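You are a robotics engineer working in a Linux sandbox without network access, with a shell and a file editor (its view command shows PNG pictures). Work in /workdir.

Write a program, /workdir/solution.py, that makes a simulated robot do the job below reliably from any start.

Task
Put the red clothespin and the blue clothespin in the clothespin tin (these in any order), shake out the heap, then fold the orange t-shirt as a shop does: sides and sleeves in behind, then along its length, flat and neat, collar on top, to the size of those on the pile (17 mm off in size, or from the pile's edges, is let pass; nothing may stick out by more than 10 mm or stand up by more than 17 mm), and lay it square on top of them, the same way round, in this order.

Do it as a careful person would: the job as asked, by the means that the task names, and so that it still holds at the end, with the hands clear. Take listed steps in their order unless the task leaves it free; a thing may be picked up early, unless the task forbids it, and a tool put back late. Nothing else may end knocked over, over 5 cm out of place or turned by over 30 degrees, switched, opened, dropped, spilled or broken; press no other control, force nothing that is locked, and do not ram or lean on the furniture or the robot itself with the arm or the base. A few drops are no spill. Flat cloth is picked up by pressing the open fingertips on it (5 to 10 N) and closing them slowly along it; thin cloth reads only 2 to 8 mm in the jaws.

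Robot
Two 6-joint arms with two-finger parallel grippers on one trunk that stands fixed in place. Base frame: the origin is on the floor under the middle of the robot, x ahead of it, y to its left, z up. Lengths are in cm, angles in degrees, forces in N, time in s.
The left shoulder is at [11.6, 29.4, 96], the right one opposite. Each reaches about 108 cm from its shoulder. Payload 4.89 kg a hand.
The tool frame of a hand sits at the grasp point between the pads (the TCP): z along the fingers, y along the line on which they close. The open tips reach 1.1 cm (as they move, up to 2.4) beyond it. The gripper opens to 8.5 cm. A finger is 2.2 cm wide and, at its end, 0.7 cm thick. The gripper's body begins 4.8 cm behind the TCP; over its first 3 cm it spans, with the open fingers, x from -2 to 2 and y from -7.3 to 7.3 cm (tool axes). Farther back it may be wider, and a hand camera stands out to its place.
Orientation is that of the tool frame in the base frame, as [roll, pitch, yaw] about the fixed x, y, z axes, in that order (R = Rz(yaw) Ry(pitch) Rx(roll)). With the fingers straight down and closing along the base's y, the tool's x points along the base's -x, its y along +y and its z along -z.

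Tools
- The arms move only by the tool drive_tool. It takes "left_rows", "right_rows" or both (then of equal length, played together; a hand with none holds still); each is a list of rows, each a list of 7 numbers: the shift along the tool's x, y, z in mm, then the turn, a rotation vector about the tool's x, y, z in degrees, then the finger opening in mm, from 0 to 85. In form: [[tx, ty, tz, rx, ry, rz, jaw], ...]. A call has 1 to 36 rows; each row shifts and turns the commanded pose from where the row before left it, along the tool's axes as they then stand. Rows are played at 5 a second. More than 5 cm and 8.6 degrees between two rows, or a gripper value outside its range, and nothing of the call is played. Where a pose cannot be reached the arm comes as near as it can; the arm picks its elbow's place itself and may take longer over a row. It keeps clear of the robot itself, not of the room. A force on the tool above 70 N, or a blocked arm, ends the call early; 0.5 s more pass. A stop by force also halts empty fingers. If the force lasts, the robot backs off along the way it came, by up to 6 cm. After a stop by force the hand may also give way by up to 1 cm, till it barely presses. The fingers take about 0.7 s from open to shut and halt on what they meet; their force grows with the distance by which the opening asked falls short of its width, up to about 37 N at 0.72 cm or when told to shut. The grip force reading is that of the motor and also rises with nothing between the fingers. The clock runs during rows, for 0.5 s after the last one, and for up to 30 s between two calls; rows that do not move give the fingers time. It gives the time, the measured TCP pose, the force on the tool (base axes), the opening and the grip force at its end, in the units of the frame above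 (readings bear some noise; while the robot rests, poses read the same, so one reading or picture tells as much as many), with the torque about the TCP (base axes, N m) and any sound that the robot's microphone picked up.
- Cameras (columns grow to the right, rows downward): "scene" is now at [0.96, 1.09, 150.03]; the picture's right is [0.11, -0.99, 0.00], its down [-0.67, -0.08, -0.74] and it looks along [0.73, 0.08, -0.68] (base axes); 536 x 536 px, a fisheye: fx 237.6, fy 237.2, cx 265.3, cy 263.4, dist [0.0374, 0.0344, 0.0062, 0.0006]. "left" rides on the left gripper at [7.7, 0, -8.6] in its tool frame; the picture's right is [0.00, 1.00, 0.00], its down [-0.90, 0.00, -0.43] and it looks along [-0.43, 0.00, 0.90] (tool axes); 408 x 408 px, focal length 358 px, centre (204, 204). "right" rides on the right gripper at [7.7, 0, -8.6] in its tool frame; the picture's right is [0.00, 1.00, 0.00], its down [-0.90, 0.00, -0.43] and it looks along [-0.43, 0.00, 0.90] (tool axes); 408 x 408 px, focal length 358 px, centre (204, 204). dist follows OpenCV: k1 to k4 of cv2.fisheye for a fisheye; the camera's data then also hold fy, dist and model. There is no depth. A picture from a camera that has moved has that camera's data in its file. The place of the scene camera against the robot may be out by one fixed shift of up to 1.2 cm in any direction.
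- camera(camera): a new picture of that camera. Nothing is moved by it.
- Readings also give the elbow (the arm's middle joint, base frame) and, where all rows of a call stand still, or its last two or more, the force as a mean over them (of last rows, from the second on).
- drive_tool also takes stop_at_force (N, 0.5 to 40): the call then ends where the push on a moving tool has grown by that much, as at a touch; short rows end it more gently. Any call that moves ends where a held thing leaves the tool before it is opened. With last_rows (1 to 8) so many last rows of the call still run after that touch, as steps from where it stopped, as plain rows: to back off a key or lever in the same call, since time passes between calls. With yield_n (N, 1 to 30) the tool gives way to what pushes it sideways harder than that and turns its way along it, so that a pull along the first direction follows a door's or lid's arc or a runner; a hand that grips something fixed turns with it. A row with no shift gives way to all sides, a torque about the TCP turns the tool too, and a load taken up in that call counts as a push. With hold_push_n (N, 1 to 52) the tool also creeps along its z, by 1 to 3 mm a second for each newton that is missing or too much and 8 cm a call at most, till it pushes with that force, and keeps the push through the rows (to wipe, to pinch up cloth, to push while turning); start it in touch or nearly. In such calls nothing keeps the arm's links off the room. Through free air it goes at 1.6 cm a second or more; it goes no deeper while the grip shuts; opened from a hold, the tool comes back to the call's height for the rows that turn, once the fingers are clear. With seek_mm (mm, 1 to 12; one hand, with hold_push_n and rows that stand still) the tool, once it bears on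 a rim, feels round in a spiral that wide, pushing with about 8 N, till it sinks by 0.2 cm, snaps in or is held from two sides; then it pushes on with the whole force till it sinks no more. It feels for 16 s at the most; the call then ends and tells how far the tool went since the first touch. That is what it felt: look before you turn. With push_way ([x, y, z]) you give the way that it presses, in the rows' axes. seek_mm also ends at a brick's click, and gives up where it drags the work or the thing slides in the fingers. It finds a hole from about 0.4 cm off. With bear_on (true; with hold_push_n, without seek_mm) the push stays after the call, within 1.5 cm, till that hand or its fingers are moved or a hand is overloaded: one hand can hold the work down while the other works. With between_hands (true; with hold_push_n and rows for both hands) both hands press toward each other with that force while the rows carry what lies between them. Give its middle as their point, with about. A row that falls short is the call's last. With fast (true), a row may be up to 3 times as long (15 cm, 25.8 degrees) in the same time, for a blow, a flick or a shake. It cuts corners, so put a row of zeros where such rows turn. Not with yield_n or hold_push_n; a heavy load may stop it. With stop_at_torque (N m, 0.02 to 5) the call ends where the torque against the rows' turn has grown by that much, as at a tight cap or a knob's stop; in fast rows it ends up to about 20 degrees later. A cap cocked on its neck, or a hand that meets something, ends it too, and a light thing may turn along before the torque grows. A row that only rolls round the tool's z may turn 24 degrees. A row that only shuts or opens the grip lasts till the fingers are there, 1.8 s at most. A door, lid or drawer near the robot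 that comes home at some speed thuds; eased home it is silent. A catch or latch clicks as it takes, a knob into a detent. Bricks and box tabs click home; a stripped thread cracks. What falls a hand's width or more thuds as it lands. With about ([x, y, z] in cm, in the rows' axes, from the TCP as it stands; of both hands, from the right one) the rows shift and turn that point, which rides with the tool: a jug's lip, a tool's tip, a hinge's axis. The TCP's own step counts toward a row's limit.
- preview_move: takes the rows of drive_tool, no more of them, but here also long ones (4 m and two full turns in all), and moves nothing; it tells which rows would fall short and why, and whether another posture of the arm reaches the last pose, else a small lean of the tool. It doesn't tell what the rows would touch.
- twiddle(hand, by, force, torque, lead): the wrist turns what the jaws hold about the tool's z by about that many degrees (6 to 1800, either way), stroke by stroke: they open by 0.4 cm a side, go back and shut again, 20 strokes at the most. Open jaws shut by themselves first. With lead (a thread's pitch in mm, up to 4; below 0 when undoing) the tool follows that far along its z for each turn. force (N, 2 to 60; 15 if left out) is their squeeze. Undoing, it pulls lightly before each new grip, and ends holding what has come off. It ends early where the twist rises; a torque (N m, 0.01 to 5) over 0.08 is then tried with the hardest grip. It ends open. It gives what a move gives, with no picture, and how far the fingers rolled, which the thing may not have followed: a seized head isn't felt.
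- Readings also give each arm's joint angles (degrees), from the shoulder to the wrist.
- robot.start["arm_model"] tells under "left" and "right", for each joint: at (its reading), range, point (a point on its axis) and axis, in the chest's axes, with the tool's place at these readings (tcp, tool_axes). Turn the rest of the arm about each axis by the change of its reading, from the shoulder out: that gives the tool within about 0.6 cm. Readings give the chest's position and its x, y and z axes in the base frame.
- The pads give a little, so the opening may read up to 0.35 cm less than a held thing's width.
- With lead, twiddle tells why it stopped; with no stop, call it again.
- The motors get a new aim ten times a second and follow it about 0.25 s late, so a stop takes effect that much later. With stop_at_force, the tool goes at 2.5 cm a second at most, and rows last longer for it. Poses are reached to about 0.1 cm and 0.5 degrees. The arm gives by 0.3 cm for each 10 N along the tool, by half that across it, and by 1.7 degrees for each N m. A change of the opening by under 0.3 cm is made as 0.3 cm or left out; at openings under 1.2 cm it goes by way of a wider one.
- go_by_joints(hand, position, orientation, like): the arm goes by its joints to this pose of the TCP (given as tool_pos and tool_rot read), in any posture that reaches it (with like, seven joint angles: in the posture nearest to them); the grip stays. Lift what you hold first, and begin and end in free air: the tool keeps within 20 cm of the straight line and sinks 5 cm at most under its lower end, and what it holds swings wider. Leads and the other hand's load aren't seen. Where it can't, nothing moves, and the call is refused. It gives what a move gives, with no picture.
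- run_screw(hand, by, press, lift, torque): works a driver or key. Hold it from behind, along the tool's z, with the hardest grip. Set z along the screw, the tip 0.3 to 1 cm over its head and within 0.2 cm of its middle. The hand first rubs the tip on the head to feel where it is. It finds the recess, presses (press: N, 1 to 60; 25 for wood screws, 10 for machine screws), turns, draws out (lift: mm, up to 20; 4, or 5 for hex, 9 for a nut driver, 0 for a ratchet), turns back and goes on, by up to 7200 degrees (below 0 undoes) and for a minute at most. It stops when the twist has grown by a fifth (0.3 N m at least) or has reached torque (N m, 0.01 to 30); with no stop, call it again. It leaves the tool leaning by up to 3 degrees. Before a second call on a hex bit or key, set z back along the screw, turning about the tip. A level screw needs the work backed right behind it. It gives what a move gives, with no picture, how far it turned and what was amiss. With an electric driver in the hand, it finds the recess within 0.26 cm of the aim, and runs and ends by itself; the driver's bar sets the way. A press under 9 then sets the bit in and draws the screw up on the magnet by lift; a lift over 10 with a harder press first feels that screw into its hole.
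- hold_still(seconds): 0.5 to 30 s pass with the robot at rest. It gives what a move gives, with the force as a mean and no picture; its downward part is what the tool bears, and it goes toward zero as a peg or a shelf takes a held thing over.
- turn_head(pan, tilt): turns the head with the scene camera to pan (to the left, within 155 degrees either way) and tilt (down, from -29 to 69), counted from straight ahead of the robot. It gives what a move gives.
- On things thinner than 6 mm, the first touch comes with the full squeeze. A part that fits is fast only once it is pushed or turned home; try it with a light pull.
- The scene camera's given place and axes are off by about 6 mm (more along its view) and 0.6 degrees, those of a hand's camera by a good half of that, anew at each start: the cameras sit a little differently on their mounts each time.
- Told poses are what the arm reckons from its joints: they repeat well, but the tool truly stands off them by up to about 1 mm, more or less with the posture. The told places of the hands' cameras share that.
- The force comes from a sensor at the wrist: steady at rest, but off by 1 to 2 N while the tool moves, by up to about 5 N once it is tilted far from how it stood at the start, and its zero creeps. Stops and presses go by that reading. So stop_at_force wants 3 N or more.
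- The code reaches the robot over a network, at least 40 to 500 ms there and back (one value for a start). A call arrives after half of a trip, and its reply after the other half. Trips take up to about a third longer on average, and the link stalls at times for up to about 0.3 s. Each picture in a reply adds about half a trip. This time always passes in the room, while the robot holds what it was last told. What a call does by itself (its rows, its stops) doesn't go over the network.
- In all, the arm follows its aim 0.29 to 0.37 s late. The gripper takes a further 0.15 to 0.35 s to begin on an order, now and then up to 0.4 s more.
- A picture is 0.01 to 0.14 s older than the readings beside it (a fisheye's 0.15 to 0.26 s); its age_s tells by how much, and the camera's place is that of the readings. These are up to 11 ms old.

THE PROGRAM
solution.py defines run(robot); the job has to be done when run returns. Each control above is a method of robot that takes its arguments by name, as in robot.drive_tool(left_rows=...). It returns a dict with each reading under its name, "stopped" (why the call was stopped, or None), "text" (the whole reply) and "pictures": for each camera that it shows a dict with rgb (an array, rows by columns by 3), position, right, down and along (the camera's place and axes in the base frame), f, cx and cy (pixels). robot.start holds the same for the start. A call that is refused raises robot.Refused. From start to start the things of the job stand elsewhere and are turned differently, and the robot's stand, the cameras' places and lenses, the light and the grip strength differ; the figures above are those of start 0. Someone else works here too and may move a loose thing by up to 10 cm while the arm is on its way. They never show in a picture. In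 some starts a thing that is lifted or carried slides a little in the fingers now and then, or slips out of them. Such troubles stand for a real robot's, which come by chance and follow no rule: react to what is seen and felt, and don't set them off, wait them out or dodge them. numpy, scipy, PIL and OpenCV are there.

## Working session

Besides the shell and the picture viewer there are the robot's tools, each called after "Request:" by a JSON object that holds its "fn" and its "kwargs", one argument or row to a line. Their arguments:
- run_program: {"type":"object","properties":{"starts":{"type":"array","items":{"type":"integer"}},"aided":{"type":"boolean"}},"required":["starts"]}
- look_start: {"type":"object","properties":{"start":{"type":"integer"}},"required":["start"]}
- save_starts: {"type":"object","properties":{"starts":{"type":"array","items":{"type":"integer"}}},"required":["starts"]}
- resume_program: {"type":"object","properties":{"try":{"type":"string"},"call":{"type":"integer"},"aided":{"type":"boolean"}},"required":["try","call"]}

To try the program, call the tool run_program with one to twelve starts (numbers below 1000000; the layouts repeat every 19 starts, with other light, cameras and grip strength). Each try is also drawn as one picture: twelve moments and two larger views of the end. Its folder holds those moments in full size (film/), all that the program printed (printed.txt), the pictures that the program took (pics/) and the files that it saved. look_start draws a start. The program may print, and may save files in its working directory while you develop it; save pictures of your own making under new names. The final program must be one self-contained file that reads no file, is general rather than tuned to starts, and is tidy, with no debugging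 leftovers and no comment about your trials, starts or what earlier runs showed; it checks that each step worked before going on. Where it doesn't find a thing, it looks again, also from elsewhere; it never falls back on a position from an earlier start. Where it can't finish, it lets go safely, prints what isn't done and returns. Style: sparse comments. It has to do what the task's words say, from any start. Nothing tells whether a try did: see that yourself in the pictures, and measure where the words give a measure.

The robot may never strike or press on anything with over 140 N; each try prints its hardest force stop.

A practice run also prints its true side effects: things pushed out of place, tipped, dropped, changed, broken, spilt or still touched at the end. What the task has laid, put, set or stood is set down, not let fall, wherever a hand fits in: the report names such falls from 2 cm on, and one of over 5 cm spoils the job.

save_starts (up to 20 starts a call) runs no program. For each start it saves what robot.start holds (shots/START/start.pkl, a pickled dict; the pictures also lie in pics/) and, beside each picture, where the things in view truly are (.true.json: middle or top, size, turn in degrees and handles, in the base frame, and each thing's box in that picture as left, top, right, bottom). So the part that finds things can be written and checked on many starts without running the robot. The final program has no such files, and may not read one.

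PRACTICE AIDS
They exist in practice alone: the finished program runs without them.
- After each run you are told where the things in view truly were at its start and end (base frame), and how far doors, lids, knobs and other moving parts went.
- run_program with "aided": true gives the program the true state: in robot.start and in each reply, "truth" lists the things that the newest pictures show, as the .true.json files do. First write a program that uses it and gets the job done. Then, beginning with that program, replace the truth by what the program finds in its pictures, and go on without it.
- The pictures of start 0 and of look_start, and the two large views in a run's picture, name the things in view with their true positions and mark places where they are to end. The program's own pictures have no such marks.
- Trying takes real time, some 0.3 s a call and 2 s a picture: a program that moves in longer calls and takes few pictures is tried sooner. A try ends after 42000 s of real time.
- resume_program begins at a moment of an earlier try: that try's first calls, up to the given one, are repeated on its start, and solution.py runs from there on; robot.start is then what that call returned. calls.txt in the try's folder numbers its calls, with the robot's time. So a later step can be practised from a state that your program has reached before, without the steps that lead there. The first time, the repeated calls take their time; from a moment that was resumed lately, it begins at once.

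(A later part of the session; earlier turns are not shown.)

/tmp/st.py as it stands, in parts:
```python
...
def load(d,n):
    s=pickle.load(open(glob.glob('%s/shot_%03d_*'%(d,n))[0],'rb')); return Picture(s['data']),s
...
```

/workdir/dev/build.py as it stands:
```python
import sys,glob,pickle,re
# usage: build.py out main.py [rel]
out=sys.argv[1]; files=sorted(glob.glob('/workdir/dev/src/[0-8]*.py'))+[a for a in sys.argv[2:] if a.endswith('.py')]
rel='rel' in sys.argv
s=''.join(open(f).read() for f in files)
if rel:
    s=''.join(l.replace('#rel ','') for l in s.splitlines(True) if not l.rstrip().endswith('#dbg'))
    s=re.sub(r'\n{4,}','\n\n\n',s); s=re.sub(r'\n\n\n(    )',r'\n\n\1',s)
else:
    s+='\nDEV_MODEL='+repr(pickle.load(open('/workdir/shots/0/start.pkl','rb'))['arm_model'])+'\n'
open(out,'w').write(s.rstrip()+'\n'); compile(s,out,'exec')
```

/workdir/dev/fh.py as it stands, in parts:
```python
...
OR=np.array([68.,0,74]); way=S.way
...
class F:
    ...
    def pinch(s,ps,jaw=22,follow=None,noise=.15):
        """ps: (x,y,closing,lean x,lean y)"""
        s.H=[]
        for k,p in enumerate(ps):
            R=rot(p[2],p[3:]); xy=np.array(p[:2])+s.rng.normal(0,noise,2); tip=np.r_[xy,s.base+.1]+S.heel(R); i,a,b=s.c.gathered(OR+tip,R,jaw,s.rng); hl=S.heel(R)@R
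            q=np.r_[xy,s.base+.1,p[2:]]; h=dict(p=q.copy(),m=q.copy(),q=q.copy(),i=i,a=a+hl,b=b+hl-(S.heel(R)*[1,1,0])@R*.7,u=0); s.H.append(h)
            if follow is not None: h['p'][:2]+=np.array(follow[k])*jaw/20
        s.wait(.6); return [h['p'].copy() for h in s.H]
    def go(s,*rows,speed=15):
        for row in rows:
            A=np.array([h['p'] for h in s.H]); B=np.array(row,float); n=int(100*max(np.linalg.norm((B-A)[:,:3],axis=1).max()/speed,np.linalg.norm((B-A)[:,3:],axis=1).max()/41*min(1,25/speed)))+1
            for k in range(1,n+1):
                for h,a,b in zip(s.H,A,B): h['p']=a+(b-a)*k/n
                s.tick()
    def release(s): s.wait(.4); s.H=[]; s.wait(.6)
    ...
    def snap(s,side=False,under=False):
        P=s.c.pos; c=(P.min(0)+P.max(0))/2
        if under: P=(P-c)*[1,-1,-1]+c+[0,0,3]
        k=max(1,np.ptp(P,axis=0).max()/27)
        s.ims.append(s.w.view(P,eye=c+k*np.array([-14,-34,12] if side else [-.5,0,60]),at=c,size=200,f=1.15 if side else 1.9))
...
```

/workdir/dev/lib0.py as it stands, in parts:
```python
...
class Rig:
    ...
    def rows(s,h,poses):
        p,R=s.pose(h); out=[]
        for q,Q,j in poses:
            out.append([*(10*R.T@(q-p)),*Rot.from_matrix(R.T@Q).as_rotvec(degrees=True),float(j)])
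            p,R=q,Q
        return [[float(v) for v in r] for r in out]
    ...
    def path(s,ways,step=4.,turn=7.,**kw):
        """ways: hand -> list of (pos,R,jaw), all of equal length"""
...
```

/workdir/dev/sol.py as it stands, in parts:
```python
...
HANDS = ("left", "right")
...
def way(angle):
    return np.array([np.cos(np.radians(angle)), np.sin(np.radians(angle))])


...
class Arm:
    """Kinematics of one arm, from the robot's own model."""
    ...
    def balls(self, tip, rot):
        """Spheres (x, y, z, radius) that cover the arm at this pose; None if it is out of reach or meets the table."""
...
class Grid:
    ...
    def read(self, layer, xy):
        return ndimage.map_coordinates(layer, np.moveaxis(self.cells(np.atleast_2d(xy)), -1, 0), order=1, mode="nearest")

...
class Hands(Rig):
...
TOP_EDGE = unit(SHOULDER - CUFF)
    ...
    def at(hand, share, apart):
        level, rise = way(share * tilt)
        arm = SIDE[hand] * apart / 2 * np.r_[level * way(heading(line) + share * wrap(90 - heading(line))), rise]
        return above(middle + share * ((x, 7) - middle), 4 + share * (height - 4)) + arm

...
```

View /tmp/o.png

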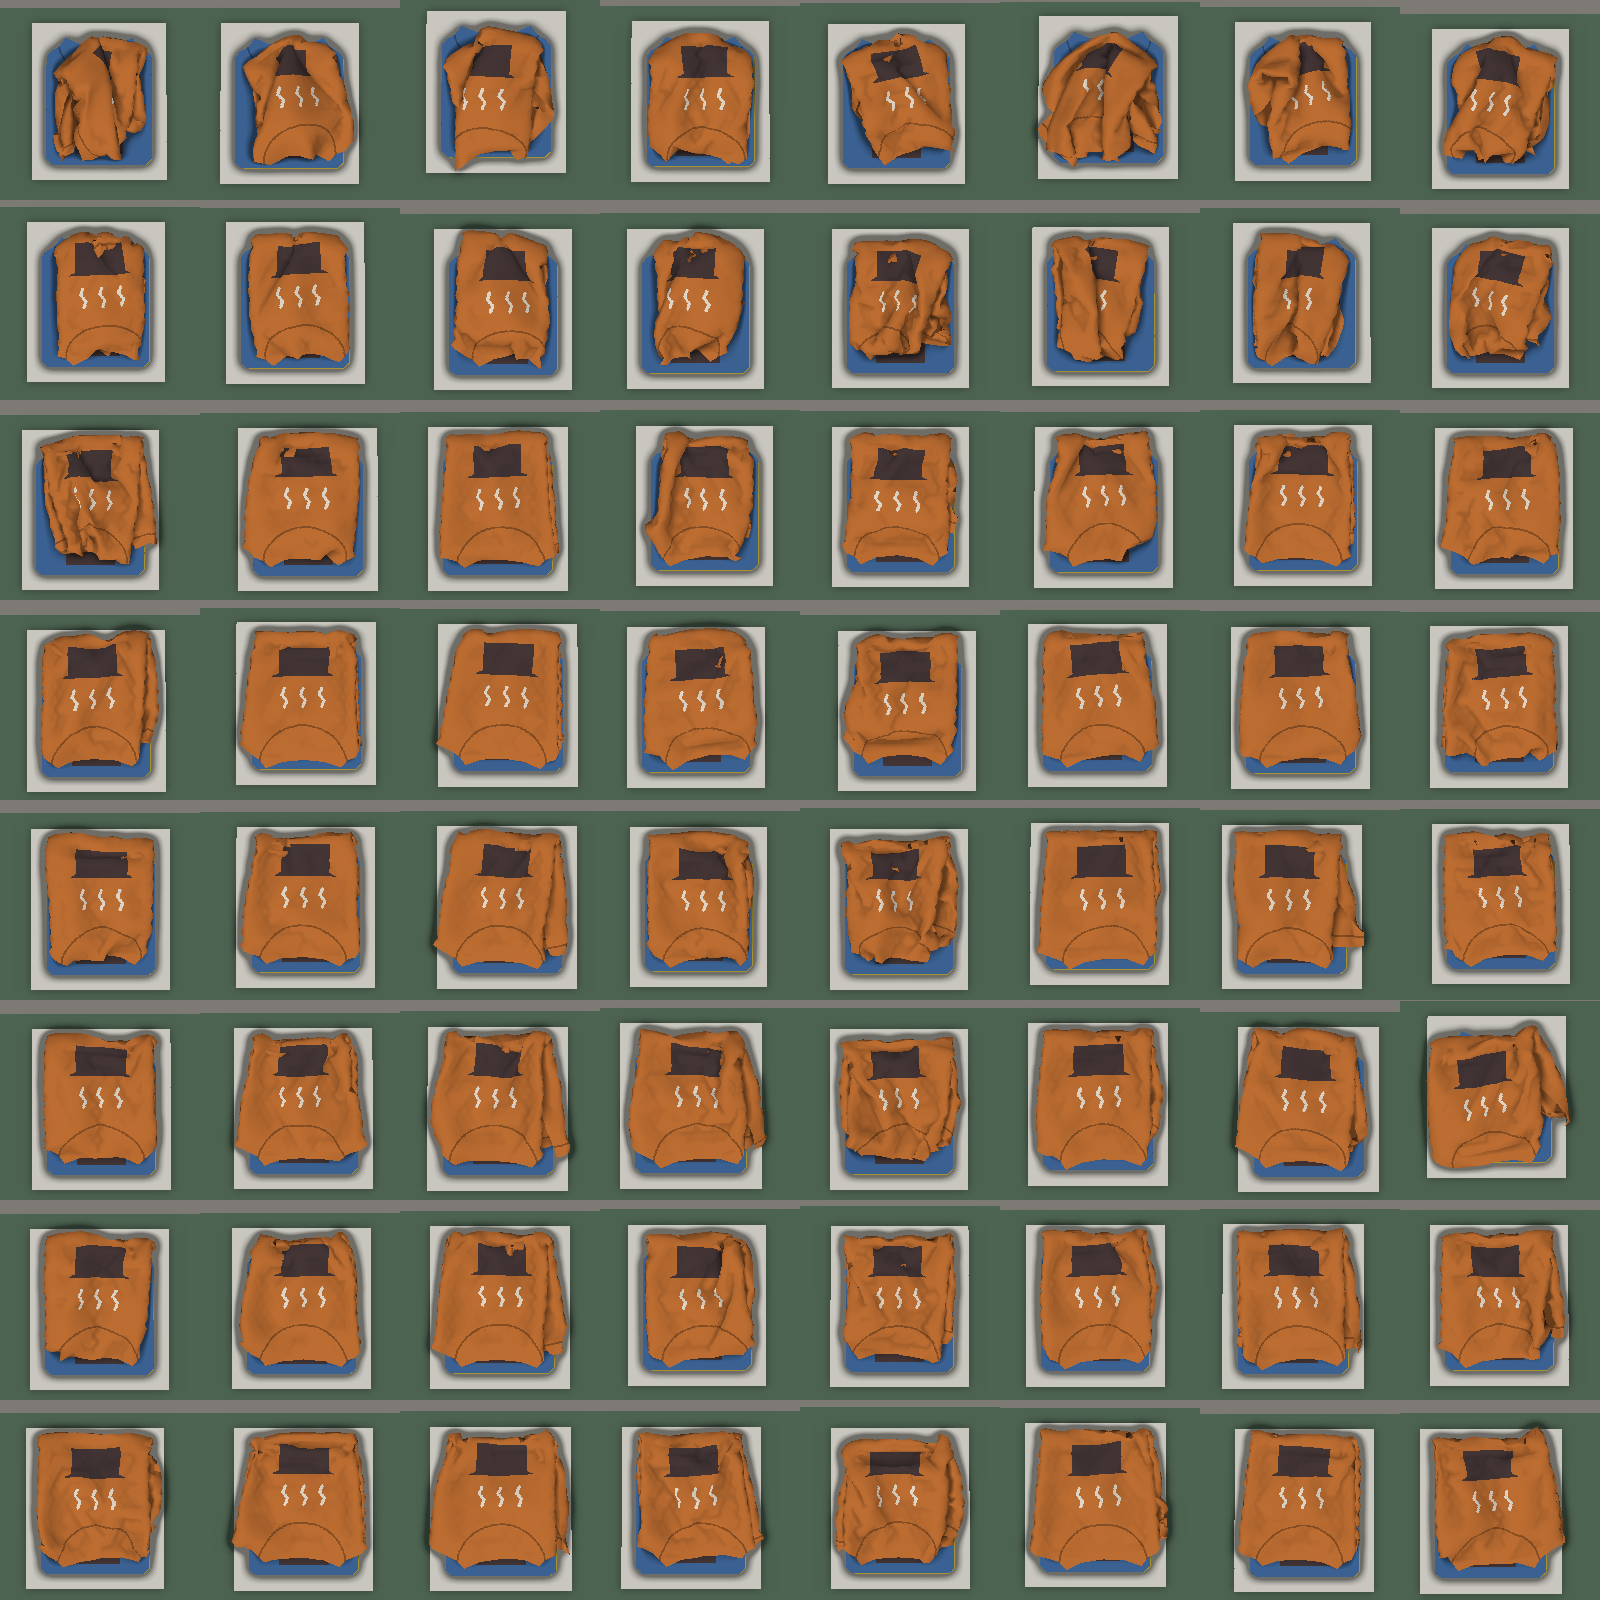

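```bash
cd /workdir; for s in 0 2 4 6 7 8 10 11; do echo "== $s"; grep -E "SIGHT.*(line|spread|side)|anew|SPAN|meet" runs/008_start$s/log.txt | cut -c1-150 | sed 's/SIGHT //; s/True //' | uniq | tr '\n' '|' | cut -c1-900; echo; done; grep -m1 -B7 "meet" runs/008_start2/log.txt | cut -c1-300; cat dev/rows.py; python3 dev/rows.py 0.42 0 11 runs/008_start{0,1,2,4,5,6,7,8,9,10,11}
```

```text
== 0
2 258 line|Taking hold anew: the cloth is not in the fingers|6 261 line|8 531 spread|Taking hold anew: the cloth is not in the fingers|10 461 spread|SPAN 41.80089051540518|13 754 side -1 up 0|Taking hold anew: the cloth is not in the fingers|

== 2
2 276 line|4 454 line|6 491 spread|Taking hold anew: the cloth is not in the fingers|8 434 spread|SPAN 51.715785558834014|11 989 side 1 up 1|  text: ['right hand out of reach, approached as far as the arm can: row 21 (row 21: the arm would meet the other arm; short by 2.7 cm and 0.0 degrees|Taking hold anew: out of reach|13 985 side 1 up 1|  text: ['right hand out of reach, approached as far as the arm can: row 21 (row 21: the arm would meet the other arm; short by 2.5 cm and 0.0 degrees|Taking hold anew: out of reach|15 988 side 1 up 1|  text: ['right hand out of reach, approached as far as the arm can: row 21 (row 21: the arm would meet the other arm; short by 2.7 cm and 0.0 degrees|Taking hold anew: out of reach|17 986 side 1 up 1|  text: ['right hand out of reach, approached as far as the arm can: row 21 (row 21: the arm would meet the other arm; short by 2.5 cm and 0.0 degrees|Takin

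== 4
2 258 line|4 547 line|6 459 spread|SPAN 50.13250150033888|9 850 side 1 up 1|Taking hold anew: no clear way for the arms|11 850 side 1 up 0|Taking hold anew: no clear way for the arms|13 850 side 1 up 0|Taking hold anew: no clear way for the arms|15 849 side 1 up 0|Taking hold anew: no clear way for the arms|17 851 spread|SPAN 50.18558810949084|20 876 side 1 up 1|Taking hold anew: the cloth is not in the fingers|22 451 spread|SPAN 43.238554183086535|

== 6
2 265 line|Taking hold anew: the cloth is not in the fingers|6 274 line|8 519 spread|SPAN 45.39673748301295|11 498 spread|SPAN 39.84286377313375|14 478 line|16 457 spread|SPAN 44.839473729982764|19 1129 side -1 up 1|SPAN 35.36276491055984|

== 7
2 265 line|Taking hold anew: the cloth is not in the fingers|4 461 line|6 575 spread|SPAN 47.17713695840724|9 493 spread|SPAN 41.50573288514156|12 1010 side -1 up 0|Taking hold anew: the cloth is not in the fingers|14 568 spread|SPAN 53.04742596493426|17 799 side -1 up 0|SPAN 33.409129765622|

== 8
2 253 line|4 430 line|6 455 spread|SPAN 47.1492640584587|9 916 side -1 up 1|Taking hold anew: the cloth is not in the fingers|11 934 side -1 up 1|Taking hold anew: the cloth is not in the fingers|13 431 spread|SPAN 35.557941650464834|16 659 spread|SPAN 50.73794880701903|

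== 10
2 245 line|4 523 line|6 473 spread|SPAN 44.02161752110056|9 740 spread|Taking hold anew: the cloth is not in the fingers|11 439 spread|SPAN 46.083666402653265|14 745 line|16 486 spread|SPAN 47.537271121765585|19 1012 side 1 up 0|SPAN 29.234661825262698|

== 11
2 285 line|4 523 line|6 550 spread|Taking hold anew: the cloth is not in the fingers|8 478 spread|Taking hold anew: the cloth is not in the fingers|10 486 spread|SPAN 48.39193278056471|13 548 line|15 545 spread|SPAN 49.87045967639326|

   side 60 [ 54.  25. 310.] 1 cuff 1.00 top 1.00 hem 0.15 corner -3.5 pit -1.1 sleeve -0.6 beyond 1 True False False
   side 60 [ 54.  25. 310.] -1 cuff 0.00 top 0.57 hem 0.15 corner -9.0 pit -8.4 sleeve -7.1 beyond 1 False False False
   side 46 [ 51.  22. 325.] -1 cuff 0.62 top 0.86 hem 0.00 corner -9.4 pit -4.1 sleeve -0.3 beyond 3 True False False
   side 24 [ 89.   3. 167.] -1 cuff 0.62 top 0.21 hem 0.55 corner -0.3 pit 1.5 sleeve -2.3 beyond 45 False False False
SIGHT 11 989 True side 1 up 1
[138.4|3345]   drive22  left [86.53, 15.11, 81.86] [-179.9, -0.2, 76.3] F [-0.7, -0.4, 0.1] w 2.63 0.1
[138.4|3345]   drive22  right [59.72, 26.28, 82.1] [179.8, -31.9, 115.4] F [1.3, -0.5, -2.0] w 2.63 0.1
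  text: ['right hand out of reach, approached as far as the arm can: row 21 (row 21: the arm would meet the other arm; short by 2.7 cm and 0.0 degrees)']
import sys,glob,cv2,numpy as np
# rows.py scale first count dirs...   one row of top views per dir
scale,first,n=float(sys.argv[1]),int(sys.argv[2]),int(sys.argv[3]); rows=[]
for d in sys.argv[4:]:
    fs=sorted(glob.glob(d+'/top_*.png'))[first:][:n]; ims=[]
    for f in fs:
        im=cv2.imread(f)[:305,:400]; im=cv2.resize(im,None,fx=scale,fy=scale,interpolation=cv2.INTER_AREA); cv2.putText(im,d.split('start')[-1]+'/'+f[-6:-4],(2,12),0,0.42,(0,255,255),1); ims.append(im)
    if ims: rows.append(np.hstack(ims+[ims[0]*0]*(n-len(ims))))
cv2.imwrite('/tmp/o.png',np.vstack(rows))
```

View /tmp/o.png

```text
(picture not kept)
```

```bash
cd /workdir/dev; python3 build.py sol.py; cat > /tmp/g.py <<'E'
import sys,re,glob; sys.path.insert(0,'/workdir/dev')
from sol import *
pat=re.compile(r"\[([\d.]+)\|(\d+)\]\s+(drive\d+|jaws.*?\]) (\{.*?\})? ?(left|right) (\[.*?\]) (\[.*?\]) F")
st=pickle.load(open('/workdir/shots/2/start.pkl','rb')); A={h:Arm(st['arm_model'][h],np.array([0,0,96.])) for h in HANDS}; out=[]
for f in glob.glob('/workdir/runs/00[58]*/log.txt'):
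    P={}; Ls=open(f).read().split('\n')
    for i,l in enumerate(Ls):
        m=pat.match(l)
        if not m: continue
        P[m[5]]=(np.array(eval(m[6])),Rotation.from_euler('xyz',eval(m[7]),degrees=True).as_matrix())
        n=pat.match(Ls[i+1])
        if len(P)==2 and not(n and n[1]==m[1]):
            a,b=[A[h].balls(*P[h]) for h in HANDS]
            if a is None or b is None: continue
            D=np.linalg.norm(a[:,None,:3]-b[:,:3],axis=-1)-a[:,3:]-b[:,3]; k=np.unravel_index(D.argmin(),D.shape); meet='meet' in Ls[i+1]
            if D.min()<6.5 or meet: out.append((round(D.min(),1),meet,divmod(int(k[0]),9),divmod(int(k[1]),9),f[14:25],m[1]))
for o in sorted(out)[:32]: print(*o)
print([o for o in out if o[1]])
E
python3 /tmp/g.py
cat >> moves.py <<'E'
def LAY(f,side=-1,tilt=8,along=2,drift=0,ahead=None,speed=24,shake=True):
    """the table's edge is at x=-10; the shirt ends with its collar toward +y"""
    uv=f.c.uv; X=6; f.c.set(np.c_[20-side*uv[:,0],uv[:,1]-21,np.full(len(uv),.2)]+OR+f.rng.normal(0,.02,(len(uv),3)))
    g=S.CUFF+along*S.TOP_EDGE+1.4*np.array([S.TOP_EDGE[1],-S.TOP_EDGE[0]]); pts=[g,np.array([2,14.6])]; span=np.linalg.norm(g-pts[1])-1.2
    st=f.pinch([(20-side*p[1],p[0]-21,c,0,0) for p,c in zip(pts,(-side*54,0))],26); yaw=[p[3]-side*17+f.rng.normal(0,10) for p in st]
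    ln,lead=span*way(tilt); at=lambda x,z,y=0:[(x,y+sd*ln/2,z+sd*lead/2,yw,0,0) for sd,yw in zip((1,-1),yaw)]
    f.go(at(15+f.rng.uniform(-10,10),50,f.rng.uniform(-10,10)),at(10,50),speed=35)
    if shake: f.go(at(4,46),at(10,50),at(4,46),at(10,50),speed=30)
    t2=tilt if ahead is None else ahead; ln,lead=span*way(t2); rows=[]
    for y,a,yw in((ln/2,lead,yaw[0]),(-ln/2,0,yaw[1])):
        x=X-side*(15+a); path=[(X+28,42+a),(X+17,33+a),(x+a,1+a),(x,1)] if side>0 else [(-20,40+a),(-18,4+a),(-8+a,3),(x-3,3),(x,1)]
        rows.append([(u,y+drift*(k<2+(side<0)),z,yw+t2*side,0,0) for k,(u,z) in enumerate(path)])
    f.go(*zip(*rows),speed=speed); f.release(); f.snap()
    P=f.P; on=P[:,0]>-9; m=uv[on]*[-side,1]; Rm=Rot.align_vectors(np.c_[P[on,:2]-P[on,:2].mean(0),0*m[:,0]],np.c_[m-m.mean(0),0*m[:,0]])[0]; e=np.linalg.norm(Rm.apply(np.c_[m-m.mean(0),0*m[:,0]])[:,:2]-P[on,:2]+P[on,:2].mean(0),axis=1); body=np.abs(m[:,0])<=16
    f.size=lambda:dict(body=np.percentile(e[body],99),sleeve=e[~body].max(),mean=e.mean()*10,turn=Rm.as_rotvec(degrees=True)[2],W=np.percentile(e[body],99))
E
time python3 fh.py moves.py "LAY(f,tilt=0);LAY(f,tilt=8);LAY(f,tilt=15);LAY(f,tilt=5,along=6);LAY(f,tilt=12,drift=10);LAY(f,1,tilt=5);LAY(f,1,tilt=5,along=6);LAY(f,1,tilt=12,drift=12)" "CASES"
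```

```text
-4.8 True (6, 8) (5, 7) 005_start10 16.4
-4.6 True (6, 8) (5, 7) 005_start10 17.9
-3.6 True (7, 0) (5, 8) 005_start9/ 19.7
-3.6 True (7, 0) (5, 8) 005_start9/ 20.7
-3.4 True (7, 0) (5, 2) 005_start3/ 60.2
-3.0 True (7, 0) (5, 2) 005_start4/ 37.5
-2.8 False (7, 0) (5, 4) 005_start8/ 43.1
-2.7 True (7, 0) (5, 8) 005_start6/ 17.1
-2.5 True (4, 0) (8, 8) 005_start3/ 18.4
-2.5 True (7, 0) (5, 8) 005_start0/ 19.5
-2.0 False (7, 0) (7, 7) 005_start11 47.9
-2.0 True (7, 0) (5, 8) 005_start6/ 15.4
-1.9 False (7, 0) (7, 8) 005_start9/ 47.1
-1.9 True (7, 0) (5, 8) 005_start7/ 14.3
-1.8 False (7, 0) (7, 8) 005_start2/ 39.5
-1.8 False (7, 0) (7, 8) 005_start2/ 42.3
-1.8 False (7, 0) (7, 8) 005_start9/ 44.4
-1.7 True (7, 0) (7, 8) 005_start1/ 14.4
-1.7 True (7, 0) (7, 8) 005_start1/ 15.5
-1.6 False (5, 6) (5, 8) 005_start11 22.7
-1.1 False (7, 0) (7, 8) 005_start6/ 18.8
-1.0 True (4, 0) (8, 8) 005_start4/ 14.3
-0.9 False (7, 0) (7, 8) 005_start0/ 21.2
-0.3 True (4, 0) (8, 8) 005_start6/ 37.0
-0.3 True (4, 1) (8, 8) 005_start6/ 38.7
-0.2 True (5, 8) (4, 8) 005_start5/ 46.6
-0.2 True (5, 8) (4, 8) 005_start5/ 47.8
-0.1 True (4, 0) (7, 8) 005_start8/ 19.5
0.2 True (4, 5) (7, 8) 005_start2/ 14.4
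0.2 True (4, 5) (7, 8) 005_start2/ 16.0
0.8 True (4, 1) (7, 8) 005_start5/ 20.6
0.9 True (4, 1) (7, 8) 005_start5/ 21.8
[(np.float64(-1.0), True, (4, 0), (8, 8), '005_start4/', '14.3'), (np.float64(-3.0), True, (7, 0), (5, 2), '005_start4/', '37.5'), (np.float64(-1.7), True, (7, 0), (7, 8), '005_start1/', '14.4'), (np.float64(-1.7), True, (7, 0), (7, 8), '005_start1/', '15.5'), (np.float64(5.8), True, (4, 4), (8, 8), '005_start1/', '32.9'), (np.float64(5.8), True, (4, 4), (8, 8), '005_start1/', '34.0'), (np.float64(-1.9), True, (7, 0), (5, 8), '005_start7/', '14.3'), (np.float64(7.0), True, (5, 0), (8, 8), '005_start7/', '31.4'), (np.float64(-3.6), True, (7, 0), (5, 8), '005_start9/', '19.7'), (np.float64(-3.6), True, (7, 0), (5, 8), '005_start9/', '20.7'), (np.float64(-2.0), True, (7, 0), (5, 8), '005_start6/', '15.4'), (np.float64(-2.7), True, (7, 0), (5, 8), '005_start6/', '17.1'), (np.float64(-0.3), True, (4, 0), (8, 8), '005_start6/', '37.0'), (np.float64(-0.3), True, (4, 1), (8, 8), '005_start6/', '38.7'), (np.float64(-0.1), True, (4, 0), (7, 8), '005_start8/', '19.5'), (np.float64(0.8), True, (4, 1), (7, 8), '005_start5/', '20.6'), (np.float64(0.9), True, (4, 1), (7, 8), '005_start5/', '21.8'), (np.float64(-0.2), True, (5, 8), (4, 8), '005_start5/', '46.6'), (np.float64(-0.2), True, (5, 8), (4, 8), '005_start5/', '47.8'), (np.float64(-2.5), True, (4, 0), (8, 8), '005_start3/', '18.4'), (np.float64(-3.4), True, (7, 0), (5, 2), '005_start3/', '60.2'), (np.float64(5.8), True, (4, 1), (5, 0), '008_start2/', '138.4'), (np.float64(5.9), True, (4, 1), (5, 0), '008_start2/', '152.1'), (np.float64(6.2), True, (4, 1), (5, 0), '008_start2/', '165.9'), (np.float64(6.1), True, (4, 1), (5, 0), '008_start2/', '179.5'), (np.float64(0.2), True, (4, 5), (7, 8), '005_start2/', '14.4'),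 (np.float64(0.2), True, (4, 5), (7, 8), '005_start2/', '16.0'), (np.float64(-4.8), True, (6, 8), (5, 7), '005_start10', '16.4'), (np.float64(-4.6), True, (6, 8), (5, 7), '005_start10', '17.9'), (np.float64(7.2), True, (4, 3), (8, 8), '005_start10', '35.7'), (np.float64(-2.5), True, (7, 0), (5, 8), '005_start0/', '19.5'), (np.float64(1.9), True, (3, 8), (8, 8), '005_start0/', '38.9')]
LAY(f,tilt=0)
    body 2.5~4.0 sleeve 5.4~1.0 mean 5.7~5.0 turn 18.2~0.3 W 2.5~4.0 W [2.2, 0.6, 0.5, 0.4, 12.8, 0.6, 0.5, 2.7]
LAY(f,tilt=8)
    body 5.0~3.3 sleeve 6.0~0.3 mean 7.0~4.7 turn 10.9~0.3 W 5.0~3.3 W [2.3, 4.5, 5.4, 3.4, 13.2, 4.6, 4.6, 2.3]
LAY(f,tilt=15)
    body 8.4~1.8 sleeve 6.1~0.9 mean 8.8~3.4 turn 4.5~0.2 W 8.4~1.8 W [9.0, 7.3, 8.7, 7.2, 12.9, 7.3, 7.0, 8.0]
LAY(f,tilt=5,along=6)
    body 5.2~3.8 sleeve 8.3~0.5 mean 8.4~3.3 turn 7.5~0.3 W 5.2~3.8 W [3.1, 11.2, 5.2, 2.7, 1.6, 11.0, 0.8, 5.9]
LAY(f,tilt=12,drift=10)
    body 5.2~3.3 sleeve 5.9~0.4 mean 6.0~4.8 turn 6.4~0.4 W 5.2~3.3 W [5.6, 3.8, 5.1, 1.8, 13.0, 3.7, 2.2, 6.3]
LAY(f,1,tilt=5)
    body 6.5~2.0 sleeve 7.5~0.9 mean 8.2~5.4 turn -13.7~1.0 W 6.5~2.0 W [10.5, 4.6, 4.9, 5.8, 8.5, 5.8, 4.5, 7.4]
LAY(f,1,tilt=5,along=6)
    body 7.1~2.1 sleeve 4.4~2.1 mean 8.2~3.2 turn -7.7~0.3 W 7.1~2.1 W [10.7, 5.7, 5.6, 7.9, 5.3, 6.8, 4.5, 10.1]
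LAY(f,1,tilt=12,drift=12)
    body 10.8~1.2 sleeve 6.7~1.8 mean 18.6~4.0 turn -3.5~1.7 W 10.8~1.2 W [10.4, 10.6, 9.4, 9.8, 13.4, 10.6, 11.8, 10.2]
real	1m28.412s
user	2m52.027s
sys	0m0.288s
```

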